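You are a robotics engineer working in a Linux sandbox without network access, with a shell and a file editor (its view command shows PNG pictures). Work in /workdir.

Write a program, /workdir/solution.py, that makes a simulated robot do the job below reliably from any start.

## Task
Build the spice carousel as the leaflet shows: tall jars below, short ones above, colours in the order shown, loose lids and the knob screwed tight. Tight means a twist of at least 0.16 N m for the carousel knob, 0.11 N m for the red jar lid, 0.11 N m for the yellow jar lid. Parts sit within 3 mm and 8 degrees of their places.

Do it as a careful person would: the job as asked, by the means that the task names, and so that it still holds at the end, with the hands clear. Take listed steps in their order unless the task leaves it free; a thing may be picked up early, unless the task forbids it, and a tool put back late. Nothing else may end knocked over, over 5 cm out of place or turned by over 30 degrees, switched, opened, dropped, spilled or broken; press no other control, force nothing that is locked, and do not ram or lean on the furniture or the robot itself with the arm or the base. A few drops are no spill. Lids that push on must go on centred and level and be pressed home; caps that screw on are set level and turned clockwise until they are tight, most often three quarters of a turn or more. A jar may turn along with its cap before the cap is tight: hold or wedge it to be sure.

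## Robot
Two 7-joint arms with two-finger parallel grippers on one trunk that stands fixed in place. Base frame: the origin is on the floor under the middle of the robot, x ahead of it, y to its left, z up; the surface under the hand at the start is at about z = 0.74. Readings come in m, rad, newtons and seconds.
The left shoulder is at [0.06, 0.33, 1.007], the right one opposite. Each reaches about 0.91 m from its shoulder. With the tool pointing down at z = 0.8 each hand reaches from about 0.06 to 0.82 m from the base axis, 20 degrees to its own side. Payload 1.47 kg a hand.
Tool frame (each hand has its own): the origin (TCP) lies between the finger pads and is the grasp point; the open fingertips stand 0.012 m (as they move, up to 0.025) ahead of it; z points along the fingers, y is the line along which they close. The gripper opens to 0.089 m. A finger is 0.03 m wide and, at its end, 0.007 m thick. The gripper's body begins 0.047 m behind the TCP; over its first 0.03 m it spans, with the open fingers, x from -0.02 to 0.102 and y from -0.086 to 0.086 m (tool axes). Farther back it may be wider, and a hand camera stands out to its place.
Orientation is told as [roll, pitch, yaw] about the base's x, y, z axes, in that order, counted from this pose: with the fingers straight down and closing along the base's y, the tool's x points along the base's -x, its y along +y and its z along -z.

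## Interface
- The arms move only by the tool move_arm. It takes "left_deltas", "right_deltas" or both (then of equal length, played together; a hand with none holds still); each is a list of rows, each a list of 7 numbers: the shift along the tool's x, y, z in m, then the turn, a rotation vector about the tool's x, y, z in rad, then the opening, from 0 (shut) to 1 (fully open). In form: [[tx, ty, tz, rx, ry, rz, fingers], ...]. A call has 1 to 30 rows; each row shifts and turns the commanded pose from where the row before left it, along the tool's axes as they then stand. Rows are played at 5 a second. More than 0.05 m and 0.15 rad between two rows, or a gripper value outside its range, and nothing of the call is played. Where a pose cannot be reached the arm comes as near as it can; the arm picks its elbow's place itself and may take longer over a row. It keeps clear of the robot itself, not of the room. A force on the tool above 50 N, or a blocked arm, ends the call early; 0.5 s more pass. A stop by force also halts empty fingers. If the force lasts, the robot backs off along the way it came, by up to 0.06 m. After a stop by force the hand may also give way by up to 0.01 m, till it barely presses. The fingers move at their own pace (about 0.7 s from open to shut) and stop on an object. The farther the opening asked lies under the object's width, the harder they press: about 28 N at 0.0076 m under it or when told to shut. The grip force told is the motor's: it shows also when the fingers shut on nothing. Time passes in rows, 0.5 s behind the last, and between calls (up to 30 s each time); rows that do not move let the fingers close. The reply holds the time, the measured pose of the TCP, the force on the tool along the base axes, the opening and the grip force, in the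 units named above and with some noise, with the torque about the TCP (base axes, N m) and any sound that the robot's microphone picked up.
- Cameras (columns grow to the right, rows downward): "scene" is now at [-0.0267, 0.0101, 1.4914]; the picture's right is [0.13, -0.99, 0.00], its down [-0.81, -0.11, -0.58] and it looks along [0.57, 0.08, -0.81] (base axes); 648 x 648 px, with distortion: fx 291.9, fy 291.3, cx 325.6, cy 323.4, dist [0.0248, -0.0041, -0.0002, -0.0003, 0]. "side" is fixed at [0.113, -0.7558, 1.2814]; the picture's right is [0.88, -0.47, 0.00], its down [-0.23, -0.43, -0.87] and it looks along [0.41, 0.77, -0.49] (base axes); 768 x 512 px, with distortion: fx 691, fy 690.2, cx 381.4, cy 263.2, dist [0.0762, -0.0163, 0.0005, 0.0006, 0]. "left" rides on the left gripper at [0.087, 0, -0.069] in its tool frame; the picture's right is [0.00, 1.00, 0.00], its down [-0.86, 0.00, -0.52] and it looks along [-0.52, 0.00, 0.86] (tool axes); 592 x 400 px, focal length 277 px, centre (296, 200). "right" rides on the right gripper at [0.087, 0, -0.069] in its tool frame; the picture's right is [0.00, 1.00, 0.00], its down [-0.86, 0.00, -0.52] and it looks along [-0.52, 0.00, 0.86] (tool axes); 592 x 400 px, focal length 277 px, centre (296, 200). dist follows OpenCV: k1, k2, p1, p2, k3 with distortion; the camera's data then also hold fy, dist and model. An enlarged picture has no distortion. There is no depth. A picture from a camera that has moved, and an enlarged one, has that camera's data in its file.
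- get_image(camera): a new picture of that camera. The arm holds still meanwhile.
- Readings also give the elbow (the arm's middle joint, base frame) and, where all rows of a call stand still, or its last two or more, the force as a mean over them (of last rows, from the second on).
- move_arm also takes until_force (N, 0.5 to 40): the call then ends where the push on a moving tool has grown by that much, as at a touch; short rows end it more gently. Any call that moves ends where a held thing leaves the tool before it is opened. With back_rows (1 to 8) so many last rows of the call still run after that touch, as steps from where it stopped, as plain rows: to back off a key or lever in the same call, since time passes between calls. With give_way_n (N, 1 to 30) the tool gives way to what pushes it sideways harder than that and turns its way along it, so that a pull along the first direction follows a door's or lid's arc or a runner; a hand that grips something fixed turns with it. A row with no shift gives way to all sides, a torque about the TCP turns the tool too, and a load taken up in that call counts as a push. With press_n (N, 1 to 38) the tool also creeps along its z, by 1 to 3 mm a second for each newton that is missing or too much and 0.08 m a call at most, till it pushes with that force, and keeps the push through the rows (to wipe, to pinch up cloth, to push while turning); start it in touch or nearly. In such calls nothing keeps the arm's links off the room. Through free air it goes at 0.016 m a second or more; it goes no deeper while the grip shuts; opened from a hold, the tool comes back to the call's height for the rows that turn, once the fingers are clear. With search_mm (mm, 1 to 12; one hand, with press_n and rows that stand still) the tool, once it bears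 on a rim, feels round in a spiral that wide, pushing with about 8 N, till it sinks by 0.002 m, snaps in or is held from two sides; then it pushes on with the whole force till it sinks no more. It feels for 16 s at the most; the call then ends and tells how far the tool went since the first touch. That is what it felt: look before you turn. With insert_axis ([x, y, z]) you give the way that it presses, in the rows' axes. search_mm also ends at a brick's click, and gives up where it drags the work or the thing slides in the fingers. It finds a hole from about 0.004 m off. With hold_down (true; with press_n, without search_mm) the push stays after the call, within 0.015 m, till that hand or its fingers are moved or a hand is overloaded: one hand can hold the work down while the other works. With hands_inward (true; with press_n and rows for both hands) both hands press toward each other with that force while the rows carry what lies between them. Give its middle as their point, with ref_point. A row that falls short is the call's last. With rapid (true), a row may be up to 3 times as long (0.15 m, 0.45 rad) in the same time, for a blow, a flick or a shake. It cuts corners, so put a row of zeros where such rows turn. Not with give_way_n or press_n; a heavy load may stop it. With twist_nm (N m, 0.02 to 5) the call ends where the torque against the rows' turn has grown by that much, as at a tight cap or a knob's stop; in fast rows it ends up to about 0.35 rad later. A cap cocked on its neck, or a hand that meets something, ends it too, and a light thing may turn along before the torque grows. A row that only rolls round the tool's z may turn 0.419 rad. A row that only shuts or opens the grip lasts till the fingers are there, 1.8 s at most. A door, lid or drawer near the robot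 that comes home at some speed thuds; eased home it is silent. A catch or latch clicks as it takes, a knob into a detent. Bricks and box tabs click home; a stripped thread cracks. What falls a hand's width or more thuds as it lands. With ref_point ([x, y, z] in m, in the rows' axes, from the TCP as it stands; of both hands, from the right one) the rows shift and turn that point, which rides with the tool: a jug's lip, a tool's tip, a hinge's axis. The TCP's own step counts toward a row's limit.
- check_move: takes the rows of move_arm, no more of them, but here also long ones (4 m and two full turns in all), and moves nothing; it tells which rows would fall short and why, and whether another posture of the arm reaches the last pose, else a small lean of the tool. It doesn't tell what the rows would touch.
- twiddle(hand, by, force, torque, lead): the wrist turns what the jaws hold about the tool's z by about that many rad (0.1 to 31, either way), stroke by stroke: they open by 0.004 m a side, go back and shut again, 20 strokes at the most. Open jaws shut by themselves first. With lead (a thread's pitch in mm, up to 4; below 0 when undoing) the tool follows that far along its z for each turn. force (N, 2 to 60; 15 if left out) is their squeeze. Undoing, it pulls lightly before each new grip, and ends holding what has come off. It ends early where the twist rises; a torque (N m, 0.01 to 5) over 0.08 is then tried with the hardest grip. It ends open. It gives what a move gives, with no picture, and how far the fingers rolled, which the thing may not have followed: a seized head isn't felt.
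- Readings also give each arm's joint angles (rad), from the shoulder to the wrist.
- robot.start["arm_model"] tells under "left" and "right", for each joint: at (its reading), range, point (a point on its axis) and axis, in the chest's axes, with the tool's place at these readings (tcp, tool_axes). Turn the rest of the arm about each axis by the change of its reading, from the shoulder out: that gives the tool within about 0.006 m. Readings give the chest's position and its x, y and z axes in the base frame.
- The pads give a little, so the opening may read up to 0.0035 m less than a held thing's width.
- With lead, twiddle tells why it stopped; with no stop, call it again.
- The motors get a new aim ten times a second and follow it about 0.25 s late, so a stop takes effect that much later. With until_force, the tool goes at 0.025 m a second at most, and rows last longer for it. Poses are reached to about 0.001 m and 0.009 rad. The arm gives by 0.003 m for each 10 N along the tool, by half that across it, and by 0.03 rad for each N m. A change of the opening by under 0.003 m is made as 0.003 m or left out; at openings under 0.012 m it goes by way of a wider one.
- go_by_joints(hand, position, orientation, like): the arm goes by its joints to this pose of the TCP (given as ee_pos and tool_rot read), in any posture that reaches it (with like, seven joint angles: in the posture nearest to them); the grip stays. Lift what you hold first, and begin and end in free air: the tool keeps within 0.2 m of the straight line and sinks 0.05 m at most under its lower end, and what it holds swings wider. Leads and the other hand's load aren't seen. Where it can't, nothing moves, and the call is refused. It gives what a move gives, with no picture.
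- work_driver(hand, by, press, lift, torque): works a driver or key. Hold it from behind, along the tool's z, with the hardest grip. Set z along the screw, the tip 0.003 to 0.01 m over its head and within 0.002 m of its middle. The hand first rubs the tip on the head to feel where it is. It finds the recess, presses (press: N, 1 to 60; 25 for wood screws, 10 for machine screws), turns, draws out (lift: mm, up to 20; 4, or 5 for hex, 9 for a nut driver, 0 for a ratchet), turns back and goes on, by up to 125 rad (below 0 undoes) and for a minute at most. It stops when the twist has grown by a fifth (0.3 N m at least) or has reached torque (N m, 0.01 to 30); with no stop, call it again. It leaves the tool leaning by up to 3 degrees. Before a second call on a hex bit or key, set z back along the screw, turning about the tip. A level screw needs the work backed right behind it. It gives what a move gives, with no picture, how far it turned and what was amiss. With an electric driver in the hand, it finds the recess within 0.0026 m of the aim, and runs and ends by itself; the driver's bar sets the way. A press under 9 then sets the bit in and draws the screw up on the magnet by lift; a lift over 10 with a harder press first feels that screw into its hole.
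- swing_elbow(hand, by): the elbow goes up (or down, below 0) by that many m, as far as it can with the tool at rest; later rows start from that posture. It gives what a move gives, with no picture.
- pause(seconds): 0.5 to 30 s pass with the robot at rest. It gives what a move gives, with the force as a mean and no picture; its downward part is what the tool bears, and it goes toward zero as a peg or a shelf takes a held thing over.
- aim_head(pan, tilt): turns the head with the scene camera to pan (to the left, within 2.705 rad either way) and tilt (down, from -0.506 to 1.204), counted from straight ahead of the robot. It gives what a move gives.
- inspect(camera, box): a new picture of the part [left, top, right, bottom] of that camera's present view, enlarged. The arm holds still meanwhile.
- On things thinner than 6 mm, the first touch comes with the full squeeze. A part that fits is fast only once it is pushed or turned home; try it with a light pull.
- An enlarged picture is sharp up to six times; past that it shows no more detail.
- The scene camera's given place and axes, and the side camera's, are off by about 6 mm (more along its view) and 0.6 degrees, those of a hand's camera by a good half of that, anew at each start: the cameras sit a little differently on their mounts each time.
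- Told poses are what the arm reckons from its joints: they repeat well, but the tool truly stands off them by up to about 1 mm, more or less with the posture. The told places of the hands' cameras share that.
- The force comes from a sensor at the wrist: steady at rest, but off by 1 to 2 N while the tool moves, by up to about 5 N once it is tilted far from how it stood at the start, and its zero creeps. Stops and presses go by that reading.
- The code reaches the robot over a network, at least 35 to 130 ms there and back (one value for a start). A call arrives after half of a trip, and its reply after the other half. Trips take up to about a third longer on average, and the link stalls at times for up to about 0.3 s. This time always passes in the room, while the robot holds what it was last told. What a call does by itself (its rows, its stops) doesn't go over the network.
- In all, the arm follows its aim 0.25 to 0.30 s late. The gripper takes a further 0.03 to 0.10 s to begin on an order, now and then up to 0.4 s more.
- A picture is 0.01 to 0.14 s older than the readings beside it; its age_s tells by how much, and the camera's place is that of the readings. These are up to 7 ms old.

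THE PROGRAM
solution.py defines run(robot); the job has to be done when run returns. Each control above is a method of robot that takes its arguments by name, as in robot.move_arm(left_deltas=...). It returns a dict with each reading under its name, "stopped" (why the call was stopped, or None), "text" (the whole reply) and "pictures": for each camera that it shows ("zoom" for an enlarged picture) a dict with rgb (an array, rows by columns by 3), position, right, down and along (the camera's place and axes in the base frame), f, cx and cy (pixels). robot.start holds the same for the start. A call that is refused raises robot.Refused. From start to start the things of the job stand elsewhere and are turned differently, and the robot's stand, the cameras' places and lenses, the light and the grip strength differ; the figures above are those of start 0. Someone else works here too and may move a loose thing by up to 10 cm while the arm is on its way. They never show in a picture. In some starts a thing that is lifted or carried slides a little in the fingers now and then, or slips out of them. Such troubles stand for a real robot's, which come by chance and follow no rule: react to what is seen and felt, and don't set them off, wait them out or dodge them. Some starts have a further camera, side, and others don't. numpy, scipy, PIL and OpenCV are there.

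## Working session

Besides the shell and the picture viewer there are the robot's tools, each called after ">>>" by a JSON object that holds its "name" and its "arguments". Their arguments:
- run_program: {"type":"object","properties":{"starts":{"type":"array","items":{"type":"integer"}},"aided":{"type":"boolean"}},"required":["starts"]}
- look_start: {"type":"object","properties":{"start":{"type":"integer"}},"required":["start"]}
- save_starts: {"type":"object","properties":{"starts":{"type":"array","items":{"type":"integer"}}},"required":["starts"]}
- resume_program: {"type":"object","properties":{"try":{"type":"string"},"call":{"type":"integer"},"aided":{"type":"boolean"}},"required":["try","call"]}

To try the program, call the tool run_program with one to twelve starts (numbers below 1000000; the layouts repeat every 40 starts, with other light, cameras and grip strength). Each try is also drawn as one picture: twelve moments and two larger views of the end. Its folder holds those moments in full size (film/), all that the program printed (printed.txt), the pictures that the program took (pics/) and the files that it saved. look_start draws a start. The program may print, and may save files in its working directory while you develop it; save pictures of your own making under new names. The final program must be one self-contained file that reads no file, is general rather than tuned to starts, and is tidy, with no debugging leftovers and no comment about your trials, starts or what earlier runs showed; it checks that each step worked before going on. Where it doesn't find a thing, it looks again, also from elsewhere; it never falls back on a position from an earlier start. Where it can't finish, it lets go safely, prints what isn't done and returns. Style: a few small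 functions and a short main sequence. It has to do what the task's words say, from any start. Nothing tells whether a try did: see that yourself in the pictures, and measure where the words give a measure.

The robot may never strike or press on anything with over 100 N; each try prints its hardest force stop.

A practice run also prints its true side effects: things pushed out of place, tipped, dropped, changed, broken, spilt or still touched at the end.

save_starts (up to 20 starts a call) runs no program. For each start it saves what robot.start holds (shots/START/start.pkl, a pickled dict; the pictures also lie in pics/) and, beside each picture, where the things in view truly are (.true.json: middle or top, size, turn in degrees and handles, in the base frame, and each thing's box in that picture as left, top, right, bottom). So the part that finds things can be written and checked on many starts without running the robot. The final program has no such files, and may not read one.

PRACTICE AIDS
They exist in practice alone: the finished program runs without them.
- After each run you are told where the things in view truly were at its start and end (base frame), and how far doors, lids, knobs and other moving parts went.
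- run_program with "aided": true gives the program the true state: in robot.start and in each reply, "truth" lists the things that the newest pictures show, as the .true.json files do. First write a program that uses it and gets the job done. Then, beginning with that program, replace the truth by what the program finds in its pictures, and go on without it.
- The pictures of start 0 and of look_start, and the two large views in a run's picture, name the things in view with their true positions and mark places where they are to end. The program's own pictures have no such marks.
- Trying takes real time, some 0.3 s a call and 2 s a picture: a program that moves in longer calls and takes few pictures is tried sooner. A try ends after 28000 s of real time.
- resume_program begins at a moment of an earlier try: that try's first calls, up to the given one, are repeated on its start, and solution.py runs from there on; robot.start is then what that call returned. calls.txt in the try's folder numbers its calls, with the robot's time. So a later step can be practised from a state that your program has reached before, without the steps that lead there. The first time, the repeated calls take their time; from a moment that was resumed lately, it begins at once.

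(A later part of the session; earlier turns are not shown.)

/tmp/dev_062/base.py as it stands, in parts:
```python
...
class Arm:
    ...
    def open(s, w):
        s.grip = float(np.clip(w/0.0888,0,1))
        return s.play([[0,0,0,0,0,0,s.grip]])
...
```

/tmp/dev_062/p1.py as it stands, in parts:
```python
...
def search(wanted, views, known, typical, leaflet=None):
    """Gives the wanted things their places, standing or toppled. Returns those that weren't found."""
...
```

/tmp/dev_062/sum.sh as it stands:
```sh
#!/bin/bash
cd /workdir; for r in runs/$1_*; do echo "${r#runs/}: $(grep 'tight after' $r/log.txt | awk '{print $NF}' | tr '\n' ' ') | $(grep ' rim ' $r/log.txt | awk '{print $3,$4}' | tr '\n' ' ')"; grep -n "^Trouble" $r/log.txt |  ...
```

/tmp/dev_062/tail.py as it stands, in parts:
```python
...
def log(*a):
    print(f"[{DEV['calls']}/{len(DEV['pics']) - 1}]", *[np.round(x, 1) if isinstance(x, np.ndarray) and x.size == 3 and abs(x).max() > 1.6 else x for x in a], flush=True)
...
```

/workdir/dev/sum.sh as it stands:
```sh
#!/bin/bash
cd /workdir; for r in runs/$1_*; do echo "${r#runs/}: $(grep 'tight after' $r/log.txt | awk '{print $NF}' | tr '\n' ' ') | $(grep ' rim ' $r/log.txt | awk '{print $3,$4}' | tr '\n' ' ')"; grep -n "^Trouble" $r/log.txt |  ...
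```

>>> {"name": "run_program", "arguments": {"starts": [74,101,118,119,120,121,122,123,124,125,126,127]}}

```text
start 74: the program ran to its end; ended at 2114 s after 1369 calls; force stops 0; side effects: none; picture: runs/062_start74/film.png
truly, at the start (base frame, m): carousel foot middle [0.774, 0.093, 0.831], turned -89.0 degrees; glide ring middle [0.558, 0.15, 0.75], turned 130.0 degrees; spacer sleeve middle [0.509, -0.036, 0.781], turned 115.0 degrees; carousel tray middle [0.845, 0.316, 0.761], turned -159.0 degrees; paprika jar middle [0.61, 0.588, 0.761], turned 7.0 degrees; cumin jar middle [0.643, 0.211, 0.787], turned 96.0 degrees; oregano jar middle [0.546, 0.516, 0.788], turned 86.0 degrees; salt jar middle [0.717, 0.468, 0.788], turned 173.0 degrees; pepper jar middle [0.622, 0.141, 0.788], turned 4.0 degrees; garlic jar middle [0.677, 0.276, 0.788], turned -159.0 degrees; carousel tray middle [0.786, -0.122, 0.761], turned -89.0 degrees; chili jar middle [0.66, -0.184, 0.772], turned -101.0 degrees; turmeric jar middle [0.533, -0.288, 0.773], turned -135.0 degrees; coriander jar middle [0.645, -0.029, 0.773], turned -116.0 degrees; thyme jar middle [0.613, -0.297, 0.773], turned 169.0 degrees; cloves jar middle [0.584, -0.166, 0.773], turned -55.0 degrees
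truly, at the end (base frame, m): carousel foot middle [0.774, 0.092, 0.831], turned -89.0 degrees; glide ring middle [0.774, 0.093, 0.768], turned -27.0 degrees; spacer sleeve middle [0.773, 0.092, 0.837], turned 87.0 degrees; carousel tray middle [0.774, 0.092, 0.787], turned -147.0 degrees; paprika jar middle [0.717, 0.09, 0.818], turned 68.0 degrees; cumin jar middle [0.748, 0.042, 0.818], turned 155.0 degrees; oregano jar middle [0.807, 0.044, 0.819], turned 113.0 degrees; salt jar middle [0.832, 0.096, 0.819], turned -11.0 degrees; pepper jar middle [0.8, 0.143, 0.819], turned -99.0 degrees; garlic jar middle [0.743, 0.141, 0.819], turned -131.0 degrees; carousel tray middle [0.775, 0.092, 0.887], turned 151.0 degrees; chili jar middle [0.718, 0.091, 0.903], turned 140.0 degrees; turmeric jar middle [0.746, 0.042, 0.904], turned 96.0 degrees; coriander jar middle [0.804, 0.042, 0.904], turned 147.0 degrees; thyme jar middle [0.833, 0.092, 0.904], turned 41.0 degrees; cloves jar middle [0.802, 0.144, 0.904], turned -171.0 degrees
DONE troubles 2 resurveys 2

start 101: the program ran to its end; ended at 1775 s after 1098 calls; force stops 0; side effects: none; picture: runs/062_start101/film.png
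truly, at the start (base frame, m): carousel foot middle [0.64, 0.007, 0.831], turned -92.0 degrees; glide ring middle [0.578, 0.349, 0.75], turned 104.0 degrees; spacer sleeve middle [0.408, 0.032, 0.781], turned -6.0 degrees; carousel tray middle [0.657, 0.222, 0.761], turned -92.0 degrees; paprika jar middle [0.515, 0.167, 0.787], turned -117.0 degrees; cumin jar middle [0.488, 0.411, 0.787], turned 172.0 degrees; oregano jar middle [0.643, 0.356, 0.788], turned -110.0 degrees; salt jar middle [0.428, 0.399, 0.788], turned 88.0 degrees; pepper jar middle [0.411, 0.173, 0.788], turned -48.0 degrees; garlic jar middle [0.393, 0.29, 0.788], turned 121.0 degrees; carousel tray middle [0.643, -0.208, 0.761], turned -92.0 degrees; chili jar middle [0.504, -0.189, 0.772], turned 93.0 degrees; turmeric jar middle [0.56, -0.395, 0.773], turned 163.0 degrees; coriander jar middle [0.402, -0.173, 0.773], turned 42.0 degrees; thyme jar middle [0.464, -0.411, 0.773], turned -15.0 degrees; cloves jar middle [0.378, -0.264, 0.773], turned 128.0 degrees
truly, at the end (base frame, m): carousel foot middle [0.64, 0.007, 0.831], turned -92.0 degrees; glide ring middle [0.64, 0.007, 0.768], turned 119.0 degrees; spacer sleeve middle [0.64, 0.007, 0.837], turned -29.0 degrees; carousel tray middle [0.64, 0.006, 0.787], turned 122.0 degrees; paprika jar middle [0.592, -0.024, 0.818], turned -172.0 degrees; cumin jar middle [0.642, -0.052, 0.818], turned -14.0 degrees; oregano jar middle [0.692, -0.02, 0.819], turned 67.0 degrees; salt jar middle [0.69, 0.038, 0.819], turned -98.0 degrees; pepper jar middle [0.639, 0.064, 0.819], turned 157.0 degrees; garlic jar middle [0.59, 0.034, 0.819], turned 11.0 degrees; carousel tray middle [0.641, 0.007, 0.887], turned -178.0 degrees; chili jar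 middle [0.592, -0.024, 0.903], turned -18.0 degrees; turmeric jar middle [0.643, -0.051, 0.904], turned 129.0 degrees; coriander jar middle [0.693, -0.02, 0.904], turned -67.0 degrees; thyme jar middle [0.691, 0.039, 0.904], turned -33.0 degrees; cloves jar middle [0.64, 0.066, 0.904], turned 53.0 degrees
DONE troubles 0 resurveys 1

start 118: the program ran to its end; ended at 1654 s after 1069 calls; force stops 0; side effects: none; picture: runs/062_start118/film.png
truly, at the start (base frame, m): carousel foot middle [0.665, -0.027, 0.831], turned -89.0 degrees; glide ring middle [0.508, -0.031, 0.75], turned -100.0 degrees; spacer sleeve middle [0.619, 0.145, 0.781], turned 130.0 degrees; carousel tray middle [0.7, 0.297, 0.761], turned -158.0 degrees; paprika jar middle [0.466, 0.292, 0.787], turned 150.0 degrees; cumin jar middle [0.426, 0.363, 0.787], turned 25.0 degrees; oregano jar middle [0.53, 0.32, 0.788], turned -4.0 degrees; salt jar middle [0.55, 0.383, 0.788], turned -105.0 degrees; pepper jar middle [0.49, 0.139, 0.788], turned 101.0 degrees; garlic jar middle [0.407, 0.157, 0.788], turned -23.0 degrees; carousel tray middle [0.679, -0.242, 0.761], turned -89.0 degrees; chili jar middle [0.525, -0.218, 0.772], turned 108.0 degrees; turmeric jar middle [0.664, -0.385, 0.773], turned 180.0 degrees; coriander jar middle [0.556, -0.316, 0.773], turned 93.0 degrees; thyme jar middle [0.585, -0.397, 0.773], turned -59.0 degrees; cloves jar middle [0.426, -0.337, 0.773], turned -81.0 degrees
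truly, at the end (base frame, m): carousel foot middle [0.666, -0.027, 0.831], turned -89.0 degrees; glide ring middle [0.667, -0.027, 0.768], turned -7.0 degrees; spacer sleeve middle [0.667, -0.027, 0.837], turned 118.0 degrees; carousel tray middle [0.667, -0.027, 0.787], turned 33.0 degrees; paprika jar middle [0.609, -0.031, 0.818], turned -123.0 degrees; cumin jar middle [0.641, -0.08, 0.818], turned 83.0 degrees; oregano jar middle [0.7, -0.075, 0.819], turned -178.0 degrees; salt jar middle [0.725, -0.023, 0.819], turned 71.0 degrees; pepper jar middle [0.694, 0.025, 0.819], turned -69.0 degrees; garlic jar middle [0.635, 0.02, 0.819], turned -147.0 degrees; carousel tray middle [0.667, -0.027, 0.887], turned -85.0 degrees; chili jar middle [0.61, -0.031, 0.903], turned 96.0 degrees; turmeric jar middle [0.643, -0.079, 0.904], turned 148.0 degrees; coriander jar middle [0.701, -0.074, 0.904], turned 75.0 degrees; thyme jar middle [0.726, -0.021, 0.904], turned -1.0 degrees; cloves jar middle [0.692, 0.026, 0.904], turned -59.0 degrees
DONE troubles 0 resurveys 1

start 119: the program ran to its end; ended at 1939 s after 1240 calls; force stops 0; side effects: none; picture: runs/062_start119/film.png
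truly, at the start (base frame, m): carousel foot middle [0.72, 0.085, 0.831], turned -89.0 degrees; glide ring middle [0.589, 0.122, 0.75], turned -89.0 degrees; spacer sleeve middle [0.594, 0.056, 0.781], turned 123.0 degrees; carousel tray middle [0.767, 0.344, 0.761], turned 43.0 degrees; paprika jar middle [0.587, 0.317, 0.787], turned -132.0 degrees; cumin jar middle [0.538, 0.392, 0.787], turned -21.0 degrees; oregano jar middle [0.561, 0.517, 0.788], turned -18.0 degrees; salt jar middle [0.488, 0.471, 0.788], turned 156.0 degrees; pepper jar middle [0.507, 0.24, 0.788], turned 133.0 degrees; garlic jar middle [0.505, 0.32, 0.788], turned 133.0 degrees; carousel tray middle [0.734, -0.13, 0.761], turned -89.0 degrees; chili jar middle [0.594, -0.118, 0.772], turned 96.0 degrees; turmeric jar middle [0.517, -0.24, 0.773], turned -153.0 degrees; coriander jar middle [0.698, -0.26, 0.773], turned -52.0 degrees; thyme jar middle [0.616, -0.235, 0.773], turned -87.0 degrees; cloves jar middle [0.515, -0.16, 0.773], turned 133.0 degrees
truly, at the end (base frame, m): carousel foot middle [0.72, 0.084, 0.831], turned -89.0 degrees; glide ring middle [0.72, 0.085, 0.768], turned 51.0 degrees; spacer sleeve middle [0.719, 0.085, 0.837], turned 106.0 degrees; carousel tray middle [0.72, 0.084, 0.787], turned -164.0 degrees; paprika jar middle [0.68, 0.043, 0.818], turned -96.0 degrees; cumin jar middle [0.735, 0.029, 0.818], turned 136.0 degrees; oregano jar middle [0.776, 0.071, 0.819], turned 125.0 degrees; salt jar middle [0.761, 0.127, 0.819], turned -82.0 degrees; pepper jar middle [0.706, 0.141, 0.819], turned 66.0 degrees; garlic jar middle [0.664, 0.098, 0.819], turned -110.0 degrees; carousel tray middle [0.719, 0.085, 0.887], turned 134.0 degrees; chili jar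 middle [0.678, 0.045, 0.903], turned -48.0 degrees; turmeric jar middle [0.734, 0.028, 0.904], turned 111.0 degrees; coriander jar middle [0.775, 0.07, 0.904], turned -128.0 degrees; thyme jar middle [0.76, 0.126, 0.904], turned 131.0 degrees; cloves jar middle [0.704, 0.141, 0.904], turned 4.0 degrees
DONE troubles 0 resurveys 1

start 120: the program ran to its end; ended at 1637 s after 1045 calls; force stops 0; side effects: none; picture: runs/062_start120/film.png
truly, at the start (base frame, m): carousel foot middle [0.624, 0.089, 0.831], turned -89.0 degrees; glide ring middle [0.493, 0.097, 0.75], turned -4.0 degrees; spacer sleeve middle [0.489, -0.17, 0.781], turned -43.0 degrees; carousel tray middle [0.725, 0.326, 0.761], turned 62.0 degrees; paprika jar middle [0.449, 0.333, 0.787], turned 84.0 degrees; cumin jar middle [0.566, 0.226, 0.787], turned -80.0 degrees; oregano jar middle [0.576, 0.486, 0.788], turned -152.0 degrees; salt jar middle [0.429, 0.483, 0.788], turned -24.0 degrees; pepper jar middle [0.374, 0.3, 0.788], turned -123.0 degrees; garlic jar middle [0.362, 0.399, 0.788], turned -132.0 degrees; carousel tray middle [0.637, -0.126, 0.761], turned -89.0 degrees; chili jar middle [0.579, -0.289, 0.772], turned -140.0 degrees; turmeric jar middle [0.387, -0.243, 0.773], turned -52.0 degrees; coriander jar middle [0.495, -0.033, 0.773], turned -116.0 degrees; thyme jar middle [0.488, -0.268, 0.773], turned -148.0 degrees; cloves jar middle [0.417, -0.154, 0.773], turned 133.0 degrees
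truly, at the end (base frame, m): carousel foot middle [0.624, 0.088, 0.831], turned -89.0 degrees; glide ring middle [0.624, 0.089, 0.768], turned 105.0 degrees; spacer sleeve middle [0.624, 0.088, 0.837], turned -41.0 degrees; carousel tray middle [0.624, 0.089, 0.787], turned -72.0 degrees; paprika jar middle [0.568, 0.072, 0.818], turned -27.0 degrees; cumin jar middle [0.612, 0.031, 0.818], turned 106.0 degrees; oregano jar middle [0.666, 0.05, 0.819], turned -6.0 degrees; salt jar middle [0.679, 0.106, 0.819], turned 150.0 degrees; pepper jar middle [0.637, 0.145, 0.819], turned 97.0 degrees; garlic jar middle [0.58, 0.127, 0.819], turned 119.0 degrees; carousel tray middle [0.624, 0.089, 0.887], turned 168.0 degrees; chili jar middle [0.569, 0.07, 0.903], turned 125.0 degrees; turmeric jar middle [0.613, 0.031, 0.904], turned -140.0 degrees; coriander jar middle [0.668, 0.049, 0.904], turned 120.0 degrees; thyme jar middle [0.679, 0.108, 0.904], turned 152.0 degrees; cloves jar middle [0.637, 0.145, 0.904], turned 9.0 degrees
DONE troubles 0 resurveys 0

start 121: the program ran to its end; ended at 1616 s after 1033 calls; force stops 0; side effects: none; picture: runs/062_start121/film.png
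truly, at the start (base frame, m): carousel foot middle [0.707, -0.098, 0.831], turned -87.0 degrees; glide ring middle [0.46, -0.126, 0.75], turned -3.0 degrees; spacer sleeve middle [0.55, -0.122, 0.781], turned -117.0 degrees; carousel tray middle [0.704, 0.117, 0.761], turned -87.0 degrees; paprika jar middle [0.613, 0.26, 0.787], turned 150.0 degrees; cumin jar middle [0.454, 0.087, 0.787], turned 36.0 degrees; oregano jar middle [0.541, 0.271, 0.788], turned -98.0 degrees; salt jar middle [0.684, 0.253, 0.788], turned -117.0 degrees; pepper jar middle [0.493, 0.172, 0.788], turned -139.0 degrees; garlic jar middle [0.579, 0.091, 0.788], turned -123.0 degrees; carousel tray middle [0.757, -0.33, 0.761], turned 92.0 degrees; chili jar middle [0.598, -0.324, 0.772], turned 99.0 degrees; turmeric jar middle [0.511, -0.456, 0.773], turned 97.0 degrees; coriander jar middle [0.584, -0.225, 0.773], turned -114.0 degrees; thyme jar middle [0.575, -0.499, 0.773], turned -84.0 degrees; cloves jar middle [0.482, -0.346, 0.773], turned -29.0 degrees
truly, at the end (base frame, m): carousel foot middle [0.707, -0.098, 0.831], turned -87.0 degrees; glide ring middle [0.707, -0.098, 0.768], turned 96.0 degrees; spacer sleeve middle [0.707, -0.098, 0.837], turned -109.0 degrees; carousel tray middle [0.707, -0.098, 0.787], turned 61.0 degrees; paprika jar middle [0.656, -0.071, 0.818], turned 128.0 degrees; cumin jar middle [0.657, -0.128, 0.818], turned 80.0 degrees; oregano jar middle [0.71, -0.156, 0.819], turned 63.0 degrees; salt jar middle [0.758, -0.125, 0.819], turned 42.0 degrees; pepper jar middle [0.757, -0.068, 0.819], turned 19.0 degrees; garlic jar middle [0.707, -0.04, 0.819], turned 95.0 degrees; carousel tray middle [0.707, -0.099, 0.887], turned -120.0 degrees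; chili jar middle [0.656, -0.069, 0.903], turned -60.0 degrees; turmeric jar middle [0.657, -0.128, 0.904], turned -79.0 degrees; coriander jar middle [0.707, -0.156, 0.904], turned 35.0 degrees; thyme jar middle [0.758, -0.127, 0.904], turned 89.0 degrees; cloves jar middle [0.757, -0.069, 0.904], turned 123.0 degrees
DONE troubles 0 resurveys 0

start 122: the program ran to its end; ended at 1670 s after 1050 calls; force stops 0; side effects: none; picture: runs/062_start122/film.png
truly, at the start (base frame, m): carousel foot middle [0.674, -0.055, 0.831], turned -89.0 degrees; glide ring middle [0.526, 0.056, 0.75], turned 160.0 degrees; spacer sleeve middle [0.594, 0.083, 0.781], turned -73.0 degrees; carousel tray middle [0.746, 0.172, 0.761], turned 39.0 degrees; paprika jar middle [0.579, 0.22, 0.787], turned 66.0 degrees; cumin jar middle [0.574, 0.146, 0.787], turned 17.0 degrees; oregano jar middle [0.438, 0.344, 0.788], turned 52.0 degrees; salt jar middle [0.531, 0.345, 0.788], turned -165.0 degrees; pepper jar middle [0.451, 0.09, 0.788], turned -22.0 degrees; garlic jar middle [0.456, 0.231, 0.788], turned 156.0 degrees; carousel tray middle [0.686, -0.27, 0.761], turned -89.0 degrees; chili jar middle [0.543, -0.302, 0.772], turned 169.0 degrees; turmeric jar middle [0.479, -0.457, 0.773], turned -150.0 degrees; coriander jar middle [0.424, -0.282, 0.773], turned -12.0 degrees; thyme jar middle [0.62, -0.438, 0.773], turned 71.0 degrees; cloves jar middle [0.457, -0.062, 0.773], turned 49.0 degrees
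truly, at the end (base frame, m): carousel foot middle [0.673, -0.055, 0.831], turned -90.0 degrees; glide ring middle [0.673, -0.055, 0.768], turned 46.0 degrees; spacer sleeve middle [0.674, -0.055, 0.837], turned -115.0 degrees; carousel tray middle [0.674, -0.056, 0.787], turned -122.0 degrees; paprika jar middle [0.626, -0.026, 0.818], turned 45.0 degrees; cumin jar middle [0.624, -0.083, 0.818], turned -81.0 degrees; oregano jar middle [0.673, -0.114, 0.819], turned -144.0 degrees; salt jar middle [0.722, -0.086, 0.819], turned -10.0 degrees; pepper jar middle [0.725, -0.028, 0.819], turned 164.0 degrees; garlic jar middle [0.676, 0.001, 0.819], turned -4.0 degrees; carousel tray middle [0.673, -0.055, 0.887], turned 118.0 degrees; chili jar middle [0.623, -0.024, 0.903], turned 14.0 degrees; turmeric jar middle [0.622, -0.082, 0.904], turned 110.0 degrees; coriander jar middle [0.673, -0.113, 0.904], turned -137.0 degrees; thyme jar middle [0.723, -0.084, 0.904], turned -9.0 degrees; cloves jar middle [0.724, -0.026, 0.904], turned -109.0 degrees
DONE troubles 0 resurveys 0

start 123: the program ran to its end; ended at 1680 s after 1089 calls; force stops 0; side effects: none; picture: runs/062_start123/film.png
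truly, at the start (base frame, m): carousel foot middle [0.61, 0.053, 0.831], turned -90.0 degrees; glide ring middle [0.479, 0.234, 0.75], turned -96.0 degrees; spacer sleeve middle [0.596, 0.184, 0.781], turned 90.0 degrees; carousel tray middle [0.636, 0.355, 0.761], turned -16.0 degrees; paprika jar middle [0.489, 0.363, 0.787], turned -77.0 degrees; cumin jar middle [0.48, 0.173, 0.787], turned 95.0 degrees; oregano jar middle [0.368, 0.322, 0.788], turned -42.0 degrees; salt jar middle [0.673, 0.196, 0.788], turned -30.0 degrees; pepper jar middle [0.361, 0.203, 0.788], turned -79.0 degrees; garlic jar middle [0.432, 0.541, 0.778], turned 63.0 degrees; carousel tray middle [0.618, -0.176, 0.761], turned -84.0 degrees; chili jar middle [0.48, -0.147, 0.772], turned 95.0 degrees; turmeric jar middle [0.377, -0.362, 0.773], turned 105.0 degrees; coriander jar middle [0.48, -0.067, 0.773], turned -117.0 degrees; thyme jar middle [0.488, -0.4, 0.771], turned -121.0 degrees; cloves jar middle [0.38, -0.188, 0.773], turned 59.0 degrees
truly, at the end (base frame, m): carousel foot middle [0.611, 0.053, 0.831], turned -90.0 degrees; glide ring middle [0.61, 0.053, 0.768], turned -160.0 degrees; spacer sleeve middle [0.61, 0.053, 0.837], turned 50.0 degrees; carousel tray middle [0.611, 0.053, 0.787], turned 163.0 degrees; paprika jar middle [0.554, 0.041, 0.818], turned 16.0 degrees; cumin jar middle [0.595, -0.002, 0.818], turned -167.0 degrees; oregano jar middle [0.651, 0.011, 0.819], turned 137.0 degrees; salt jar middle [0.666, 0.067, 0.819], turned 171.0 degrees; pepper jar middle [0.627, 0.108, 0.819], turned 124.0 degrees; garlic jar middle [0.572, 0.095, 0.819], turned -53.0 degrees; carousel tray middle [0.611, 0.053, 0.887], turned 164.0 degrees; chili jar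 middle [0.555, 0.039, 0.903], turned -19.0 degrees; turmeric jar middle [0.595, -0.002, 0.904], turned 18.0 degrees; coriander jar middle [0.652, 0.012, 0.904], turned 115.0 degrees; thyme jar middle [0.667, 0.067, 0.904], turned -107.0 degrees; cloves jar middle [0.628, 0.108, 0.904], turned -55.0 degrees
DONE troubles 0 resurveys 0

start 124: the program ran to its end; ended at 1888 s after 1260 calls; force stops 0; side effects: none; picture: runs/062_start124/film.png
truly, at the start (base frame, m): carousel foot middle [0.746, -0.034, 0.831], turned -28.0 degrees; glide ring middle [0.504, 0.125, 0.75], turned -57.0 degrees; spacer sleeve middle [0.556, -0.084, 0.781], turned 126.0 degrees; carousel tray middle [0.78, 0.264, 0.761], turned -8.0 degrees; paprika jar middle [0.497, 0.23, 0.787], turned -74.0 degrees; cumin jar middle [0.559, 0.247, 0.787], turned 3.0 degrees; oregano jar middle [0.487, 0.308, 0.788], turned 114.0 degrees; salt jar middle [0.63, 0.355, 0.788], turned -110.0 degrees; pepper jar middle [0.621, 0.183, 0.788], turned -173.0 degrees; garlic jar middle [0.773, 0.12, 0.788], turned 51.0 degrees; carousel tray middle [0.731, -0.246, 0.761], turned -91.0 degrees; chili jar middle [0.611, -0.477, 0.77], turned -166.0 degrees; turmeric jar middle [0.495, -0.41, 0.773], turned -115.0 degrees; coriander jar middle [0.626, 0.113, 0.773], turned 110.0 degrees; thyme jar middle [0.639, -0.383, 0.773], turned -111.0 degrees; cloves jar middle [0.51, -0.266, 0.773], turned 131.0 degrees
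truly, at the end (base frame, m): carousel foot middle [0.746, -0.034, 0.831], turned -28.0 degrees; glide ring middle [0.747, -0.034, 0.768], turned -22.0 degrees; spacer sleeve middle [0.747, -0.034, 0.837], turned 165.0 degrees; carousel tray middle [0.747, -0.034, 0.787], turned 77.0 degrees; paprika jar middle [0.69, -0.022, 0.818], turned 12.0 degrees; cumin jar middle [0.707, -0.076, 0.818], turned 39.0 degrees; oregano jar middle [0.764, -0.089, 0.819], turned -176.0 degrees; salt jar middle [0.803, -0.048, 0.819], turned 4.0 degrees; pepper jar middle [0.786, 0.008, 0.819], turned -74.0 degrees; garlic jar middle [0.73, 0.02, 0.819], turned 1.0 degrees; carousel tray middle [0.746, -0.035, 0.887], turned 77.0 degrees; chili jar middle [0.691, -0.022, 0.903], turned -97.0 degrees; turmeric jar middle [0.707, -0.078, 0.904], turned 92.0 degrees; coriander jar middle [0.764, -0.09, 0.904], turned -121.0 degrees; thyme jar middle [0.803, -0.048, 0.904], turned 62.0 degrees; cloves jar middle [0.787, 0.007, 0.904], turned -70.0 degrees
DONE troubles 0 resurveys 1

start 125: the program ran to its end; ended at 1970 s after 1282 calls; force stops 0; side effects: none; picture: runs/062_start125/film.png
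truly, at the start (base frame, m): carousel foot middle [0.734, 0.042, 0.831], turned -91.0 degrees; glide ring middle [0.487, 0.212, 0.75], turned -82.0 degrees; spacer sleeve middle [0.568, 0.238, 0.781], turned -40.0 degrees; carousel tray middle [0.749, 0.256, 0.761], turned -91.0 degrees; paprika jar middle [0.626, 0.238, 0.787], turned 9.0 degrees; cumin jar middle [0.512, 0.325, 0.787], turned -102.0 degrees; oregano jar middle [0.707, 0.408, 0.788], turned 151.0 degrees; salt jar middle [0.589, 0.398, 0.788], turned -29.0 degrees; pepper jar middle [0.597, 0.472, 0.788], turned -176.0 degrees; garlic jar middle [0.53, 0.129, 0.788], turned -25.0 degrees; carousel tray middle [0.739, -0.174, 0.761], turned -91.0 degrees; chili jar middle [0.721, -0.294, 0.772], turned 95.0 degrees; turmeric jar middle [0.516, -0.201, 0.773], turned -29.0 degrees; coriander jar middle [0.568, -0.113, 0.773], turned -139.0 degrees; thyme jar middle [0.685, -0.367, 0.773], turned 44.0 degrees; cloves jar middle [0.616, -0.384, 0.773], turned 83.0 degrees
truly, at the end (base frame, m): carousel foot middle [0.734, 0.041, 0.831], turned -91.0 degrees; glide ring middle [0.735, 0.041, 0.768], turned -178.0 degrees; spacer sleeve middle [0.734, 0.042, 0.837], turned -51.0 degrees; carousel tray middle [0.735, 0.041, 0.787], turned 35.0 degrees; paprika jar middle [0.677, 0.037, 0.818], turned 123.0 degrees; cumin jar middle [0.711, -0.011, 0.818], turned 12.0 degrees; oregano jar middle [0.767, -0.007, 0.819], turned -91.0 degrees; salt jar middle [0.793, 0.045, 0.819], turned 71.0 degrees; pepper jar middle [0.761, 0.093, 0.819], turned 46.0 degrees; garlic jar middle [0.702, 0.088, 0.819], turned 63.0 degrees; carousel tray middle [0.735, 0.041, 0.887], turned 35.0 degrees; chili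 jar middle [0.677, 0.035, 0.903], turned -133.0 degrees; turmeric jar middle [0.71, -0.012, 0.904], turned 98.0 degrees; coriander jar middle [0.768, -0.007, 0.904], turned -28.0 degrees; thyme jar middle [0.793, 0.046, 0.904], turned -142.0 degrees; cloves jar middle [0.76, 0.093, 0.904], turned -161.0 degrees
DONE troubles 0 resurveys 2

start 126: the program ran to its end; ended at 1955 s after 1211 calls; force stops 0; side effects: none; picture: runs/062_start126/film.png
truly, at the start (base frame, m): carousel foot middle [0.682, -0.098, 0.831], turned -93.0 degrees; glide ring middle [0.554, -0.051, 0.75], turned -93.0 degrees; spacer sleeve middle [0.492, -0.111, 0.781], turned -173.0 degrees; carousel tray middle [0.802, 0.104, 0.761], turned -56.0 degrees; paprika jar middle [0.499, 0.336, 0.787], turned -122.0 degrees; cumin jar middle [0.635, 0.094, 0.787], turned -40.0 degrees; oregano jar middle [0.478, 0.171, 0.788], turned -106.0 degrees; salt jar middle [0.494, 0.245, 0.788], turned -49.0 degrees; pepper jar middle [0.446, 0.059, 0.788], turned -165.0 degrees; garlic jar middle [0.647, 0.261, 0.788], turned -39.0 degrees; carousel tray middle [0.68, -0.313, 0.761], turned -93.0 degrees; chili jar middle [0.541, -0.291, 0.772], turned 92.0 degrees; turmeric jar middle [0.458, -0.365, 0.773], turned -23.0 degrees; coriander jar middle [0.487, -0.192, 0.773], turned 136.0 degrees; thyme jar middle [0.631, -0.485, 0.773], turned -75.0 degrees; cloves jar middle [0.55, -0.368, 0.773], turned 59.0 degrees
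truly, at the end (base frame, m): carousel foot middle [0.659, -0.05, 0.831], turned -94.0 degrees; glide ring middle [0.659, -0.051, 0.768], turned 41.0 degrees; spacer sleeve middle [0.66, -0.051, 0.837], turned -168.0 degrees; carousel tray middle [0.66, -0.051, 0.787], turned 121.0 degrees; paprika jar middle [0.608, -0.023, 0.818], turned -161.0 degrees; cumin jar middle [0.611, -0.082, 0.818], turned -116.0 degrees; oregano jar middle [0.661, -0.109, 0.819], turned 82.0 degrees; salt jar middle [0.711, -0.079, 0.819], turned 114.0 degrees; pepper jar middle [0.709, -0.022, 0.819], turned -2.0 degrees; garlic jar middle [0.658, 0.007, 0.819], turned 134.0 degrees; carousel tray middle [0.66, -0.051, 0.887], turned -58.0 degrees; chili jar middle [0.609, -0.024, 0.903], turned 175.0 degrees; turmeric jar middle [0.61, -0.081, 0.904], turned 43.0 degrees; coriander jar middle [0.662, -0.109, 0.904], turned -152.0 degrees; thyme jar middle [0.712, -0.077, 0.904], turned -20.0 degrees; cloves jar middle [0.71, -0.021, 0.904], turned 144.0 degrees
DONE troubles 2 resurveys 3

start 127: the program ran to its end; ended at 1988 s after 1229 calls; force stops 0; side effects: none; picture: runs/062_start127/film.png
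truly, at the start (base frame, m): carousel foot middle [0.686, 0.056, 0.831], turned -92.0 degrees; glide ring middle [0.631, 0.209, 0.75], turned -32.0 degrees; spacer sleeve middle [0.525, 0.013, 0.781], turned 25.0 degrees; carousel tray middle [0.72, 0.38, 0.761], turned 83.0 degrees; paprika jar middle [0.572, 0.317, 0.787], turned -118.0 degrees; cumin jar middle [0.733, 0.207, 0.787], turned 84.0 degrees; oregano jar middle [0.473, 0.315, 0.788], turned 131.0 degrees; salt jar middle [0.557, 0.453, 0.788], turned 149.0 degrees; pepper jar middle [0.439, 0.204, 0.788], turned 96.0 degrees; garlic jar middle [0.463, 0.473, 0.788], turned -119.0 degrees; carousel tray middle [0.689, -0.159, 0.761], turned -92.0 degrees; chili jar middle [0.557, -0.131, 0.772], turned 45.0 degrees; turmeric jar middle [0.445, -0.19, 0.773], turned -130.0 degrees; coriander jar middle [0.552, -0.059, 0.773], turned -119.0 degrees; thyme jar middle [0.517, -0.336, 0.773], turned 22.0 degrees; cloves jar middle [0.545, -0.221, 0.773], turned -153.0 degrees
truly, at the end (base frame, m): carousel foot middle [0.685, 0.056, 0.831], turned -93.0 degrees; glide ring middle [0.686, 0.056, 0.768], turned -109.0 degrees; spacer sleeve middle [0.686, 0.057, 0.837], turned 16.0 degrees; carousel tray middle [0.686, 0.056, 0.787], turned 17.0 degrees; paprika jar middle [0.629, 0.069, 0.818], turned -139.0 degrees; cumin jar middle [0.647, 0.014, 0.818], turned 139.0 degrees; oregano jar middle [0.704, 0.001, 0.819], turned 112.0 degrees; salt jar middle [0.742, 0.043, 0.819], turned -11.0 degrees; pepper jar middle [0.727, 0.098, 0.819], turned 51.0 degrees; garlic jar middle [0.669, 0.112, 0.819], turned 160.0 degrees; carousel tray middle [0.685, 0.057, 0.887], turned 17.0 degrees; chili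 jar middle [0.627, 0.071, 0.903], turned 139.0 degrees; turmeric jar middle [0.644, 0.015, 0.904], turned -18.0 degrees; coriander jar middle [0.7, 0.001, 0.904], turned -31.0 degrees; thyme jar middle [0.741, 0.043, 0.904], turned 144.0 degrees; cloves jar middle [0.725, 0.1, 0.904], turned -53.0 degrees
DONE troubles 1 resurveys 2
```

```bash
cd /workdir; dev/sum.sh 062; grep -h " rim " runs/062_*/log.txt | cut -c1-80; python3 - <<'E'
import glob,re
for f in sorted(glob.glob('/workdir/runs/062_*/log.txt')):
    L=open(f).read().split('\n')
    i=[k for k,l in enumerate(L) if l.startswith('== 23')][0]; j=[k for k,l in enumerate(L) if l.startswith('== 24')][0]
    print(f[14:-8],[ (m[1],m[2][0],m[3]) for l in L[i:j] if (m:=re.search(r'stroke (\S+) \S+ (\w+) (\S+)',l))], [l.split()[2] for l in L[i:j] if 'steadied' in l])
E
```

```text
062_start101: 6.42 6.36 6.34 37.49  | False -3.5 
062_start118: 6.57 6.34 6.34 37.15  | False -4.2 
062_start119: 6.3 6.33 6.34 37.48  | False -3.3 
062_start120: 6.32 6.33 6.86 37.32  | False -3.5 
062_start121: 6.32 6.31 6.31 37.69  | False -3.5 
062_start122: 6.32 6.32 6.97 37.25  | False -5.6 
062_start123: 6.31 6.33 6.32 37.26  | False -5.0 
062_start124: 6.32 6.31 6.28 37.22  | False -5.6 
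062_start125: 6.34 6.33 6.32 37.33  | False -5.2 
062_start126: 6.34 6.31 6.32 37.21  | False -3.5 
3:Trouble: the wood foot isn't where it should be
176:Trouble: the left arm falls short
062_start127: 6.33 6.44 6.34 38.09  | False -5.6 
83:Trouble:  in row 7 (left hand): the held thing left the tool; 
062_start74: 6.34 6.33 6.27 37.73  | False -10.9 
11:Trouble:  in row 8 (left hand): the held thing left the tool; 
41:Trouble: the left hand closed to 0.0000 m, not on something 0.0420 m wide
[790/107]    rim False -3.5 [ 0.5 -0.3 -1.7] 0.046
[816/111]    rim False -4.2 [ 4.1  0.8 -1.7] 0.0461
[927/124]    rim False -3.3 [-1.3  0.6  2.8] 0.0461
[792/97]    rim False -3.5 [ 0.2 -0.5  0.1] 0.0461
[756/95]    rim False -3.5 [-0.2 -0.1  0.4] 0.0464
[810/97]    rim False -5.6 [ 0.6 -0.6  0.1] 0.046
[851/107]    rim False -5.0 [0.1 0.9 1.3] 0.0461
[948/125]    rim False -5.6 [-0.1  0.7  1. ] 0.046
[939/135]    rim False -5.2 [0.3 0.4 2.3] 0.0461
[949/142]    rim False -3.5 [-0.3 -1.6  0.5] 0.046
[973/138]    rim False -5.6 [-0.3  1.3  0.6] 0.0455
[1005/142]    rim False -10.9 [-0.7  0.4  1.1] 0.0462
062_start101 [('6.08', 'T', '-0.14'), ('6.31', 'T', '-0.1'), ('6.34', 'T', '-0.11')] ['0.0416']
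062_start118 [('6.11', 'T', '-0.091'), ('6.32', 'T', '-0.04'), ('6.34', 'T', '-0.15')] ['0.0415']
062_start119 [('6.27', 'T', '-0.171'), ('6.33', 'T', '0.039'), ('6.34', 'T', '0.05')] ['0.0412']
062_start120 [('6.61', 'T', '-0.05'), ('6.84', 'T', '0.03'), ('6.86', 'T', '-0.03')] ['0.042']
062_start121 [('6.08', 'T', '-0.15'), ('6.3', 'T', '-0.02'), ('6.31', 'T', '-0.04')] ['0.0416']
062_start122 [('6.73', 'T', '-0.15'), ('6.95', 'T', '-0.03'), ('6.97', 'T', '-0.17')] ['0.0411']
062_start123 [('6.08', 'T', '-0.15'), ('6.3', 'T', '0.03'), ('6.32', 'T', '0.03')] ['0.042']
062_start124 [('6.18', 'T', '-0.162'), ('6.26', 'T', '-0.019'), ('6.28', 'T', '-0.002')] ['0.042']
062_start125 [('6.2', 'T', '-0.138'), ('6.3', 'T', '0.02'), ('6.32', 'T', '-0.092')] ['0.042']
062_start126 [('6.06', 'T', '-0.14'), ('6.3', 'T', '0.03'), ('6.32', 'T', '-0.01')] ['0.0412']
062_start127 [('6.18', 'T', '-0.183'), ('6.32', 'T', '-0.141'), ('6.34', 'T', '-0.12')] ['0.0416']
062_start74 [('6.23', 'T', '-0.163'), ('6.26', 'T', '0.02'), ('6.27', 'T', '0.02')] ['0.0411']
```

```bash
cd /workdir; sed -n '166,184p' runs/062_start126/log.txt | cut -c1-190; echo ...; sed -n '7,46p' runs/062_start74/log.txt | cut -c1-150
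```

```text
[719/107]    refit wood tray 1.15 [-0.  0.] -0.8 [ 0.6593 -0.0503  0.872 ] [-0.032  0.037] 2.22
[719/107]    refit yellow short jar 1.08 [1.3 1.1] 0.1 [ 0.6028 -0.0563  0.8754] [-0.029  0.029] 2.22
== 18 short jars call 719 clock 1117.9 real 946
[719/107] costs green 0.28 red 0.29 black 0.30 blue 0.29
[719/107] take green short jar [ 0.4875 -0.1922  0.773 ] left hold 0 head -1.05 -0.92 cost 0.0 0.01
[738/109]    in hand 0.94 [ 0.6 -0.3 -9.8] 0.042
[738/109]    refit wood tray 0.99 [ 1.2 -1.5] -0.2 [ 0.6605 -0.0518  0.872 ] [-0.032  0.048] 2.092
[741/109]    lowered True [ 0.8 -0.7 14.8] [-0.8 -0.6  1.2]
[745/110]    in hand 0.88 [ 0.6 -1.9 -3.9] 0.042
[745/110]    refit wood tray 1.03 [0.3 0.1] -0.2 [ 0.6608 -0.0517  0.872 ] [-0.034  0.048] 2.066
Trouble: the left arm falls short
[757/110] resurvey
[781/122]    refit wood tray 0.64 [0.4 1.4] 0.2 [ 0.6611 -0.0503  0.872 ] [-0.037  0.034] 1.95
[792/124]    refit wood tray 0.75 [-0.7 -0.4] 1.5 [ 0.6605 -0.0506  0.872 ] [-0.031  0.041] 1.966
[792/124]    confirm wood knob 0.96 [-0.7  1.2  2.4] 1.433 wood
[792/124]    confirm green short jar 0.94 [ -2.1   5.6 -23.4] 0.0 green
[792/124] costs green 0.28 red 0.28 black 0.29 blue 0.30
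[792/124] take red open short jar [ 0.5419 -0.2901  0.772 ] right hold 0 head 0.26 0.92 cost 0.0 0.1
[809/126]    in hand 1.11 [-0.1 -0.1 -1. ] 0.0416
...
== 1 lower tray call 58 clock 104.6 real 236
== 2 lower tray call 58 clock 104.6 real 237
[63/18]    refit wood foot 1.25 [ 0.2 -0.2] -0.0 [0.7737 0.0912 0.746 ] [0. 0.] 0.0
[63/18] take wood tray [0.8443 0.3153 0.761 ] left hold 0 head 0.11 -0.26 cost 0.0 0.45
Trouble: the left arm was stopped: stopped in row 8 (left hand): the held thing left the tool; the commanded pose is now the measured one
[82/19] resurvey
[106/31]    refit wood foot 0.87 [ 0.1 -0.4] -0.0 [0.7738 0.0909 0.746 ] [ 0. -0.] 0.0
[106/31]    confirm wood tray 0.47 [   1.     0.5 -107.1] 0.0 wood
[106/31]    confirm red open tall jar 0.87 [-0.2 -3.1  0.9] 1.652 red
[111/32]    refit wood foot 1.24 [-0.3  0. ] -0.0 [0.7736 0.0909 0.746 ] [0. 0.] 0.0
[111/32] take wood tray [0.8171 0.2492 0.761 ] left hold 0 head 0.55 -0.26 cost 0.02 0.45
[128/34]    in hand 0.95 [ 1.  -0.4 -0.7] 0.0233
[133/34]    lowered True [  0.4   0.3 141.8] [ 0.5  0.9 -2. ]
[134/34]    lowered False [-0.5184  0.4651  0.6018] [-1.6  4.   0.5]
[138/35]    refit wood tray 0.82 [-0.3  0.2] -0.6 [0.7732 0.0911 0.772 ] [0.003 0.006] -0.065
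== 3 tall jars call 138 clock 231.8 real 339
[138/35] costs red inf green 0.19 blue 0.50 white 0.27 yellow 0.21 black inf
[138/35] take green tall jar [0.5459 0.5151 0.788 ] left hold 0 head 0.52 -0.33 cost 0.0 0.01
[156/37]    in hand 1.31 [-0.1 -0.4 -0.2] 0.0425
[156/37]    refit wood tray 1.02 [-0.4 -0. ] -0.3 [0.7731 0.0909 0.772 ] [-0.001  0.005] 1.973
[161/37]    lowered False [-0.0912  0.0384 -0.4338] [0.3 0.7 1.6]
[165/38]    refit wood tray 1.16 [0.8 0.9] 0.9 [0.7739 0.0918 0.772 ] [-0.016 -0.021] 1.974
[165/38]    refit green tall jar 1.21 [ 0.3 -0.3] -0.1 [0.7393 0.045  0.7755] [-0.028 -0.042] 1.975
== 4 tall jars call 165 clock 271.2 real 368
[165/38] costs red inf blue inf white 0.33 yellow 0.25 black inf
[165/38] take yellow open tall jar [0.6426 0.2102 0.787 ] left hold 0 head -0.26 -0.38 cost 0.0 0.05
[177/40]    in hand 1.3 [-0.  -0.1 -0.5] 0.0422
[177/40]    refit wood tray 1.24 [ 0.4 -0.2] 1.1 [0.7743 0.0916 0.772 ] [-0.026 -0.041] 1.976
[180/40]    lowered False [ 0.1229 -0.0263  0.1889] [0.1 0.2 1.8]
[184/41]    refit wood tray 1.24 [-0.1  0.2] 0.6 [0.7742 0.0918 0.772 ] [-0.037 -0.028] 1.975
[184/41]    refit yellow open tall jar 1.29 [ 2.  -1.8] 1.1 [0.7185 0.0968 0.7751] [-0.052 -0.007] 1.974
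== 5 tall jars call 184 clock 298.1 real 391
[184/41] costs red inf blue inf white 0.37 black inf
[184/41] take white tall jar [0.6769 0.2746 0.788 ] left hold 1 head -0.26 -0.64 cost 0.0 0.12
Trouble: the left hand closed to 0.0000 m, not on something 0.0420 m wide
[202/42] resurvey
[226/54]    refit wood tray 0.99 [0.1 0.4] 1.7 [0.7743 0.0921 0.772 ] [-0.028 -0.03 ] 1.97
[237/56]    refit wood tray 0.88 [ 0.1 -0.8] -0.9 [0.7744 0.0913 0.772 ] [-0.034 -0.03 ] 1.971
[237/56]    confirm white sleeve 0.66 [ 0.2778  0.1204 -0.    ] 0.0 white
[237/56]    confirm red lid 0.68 [-0.058  0.001  0.   ] 0.0 red
```

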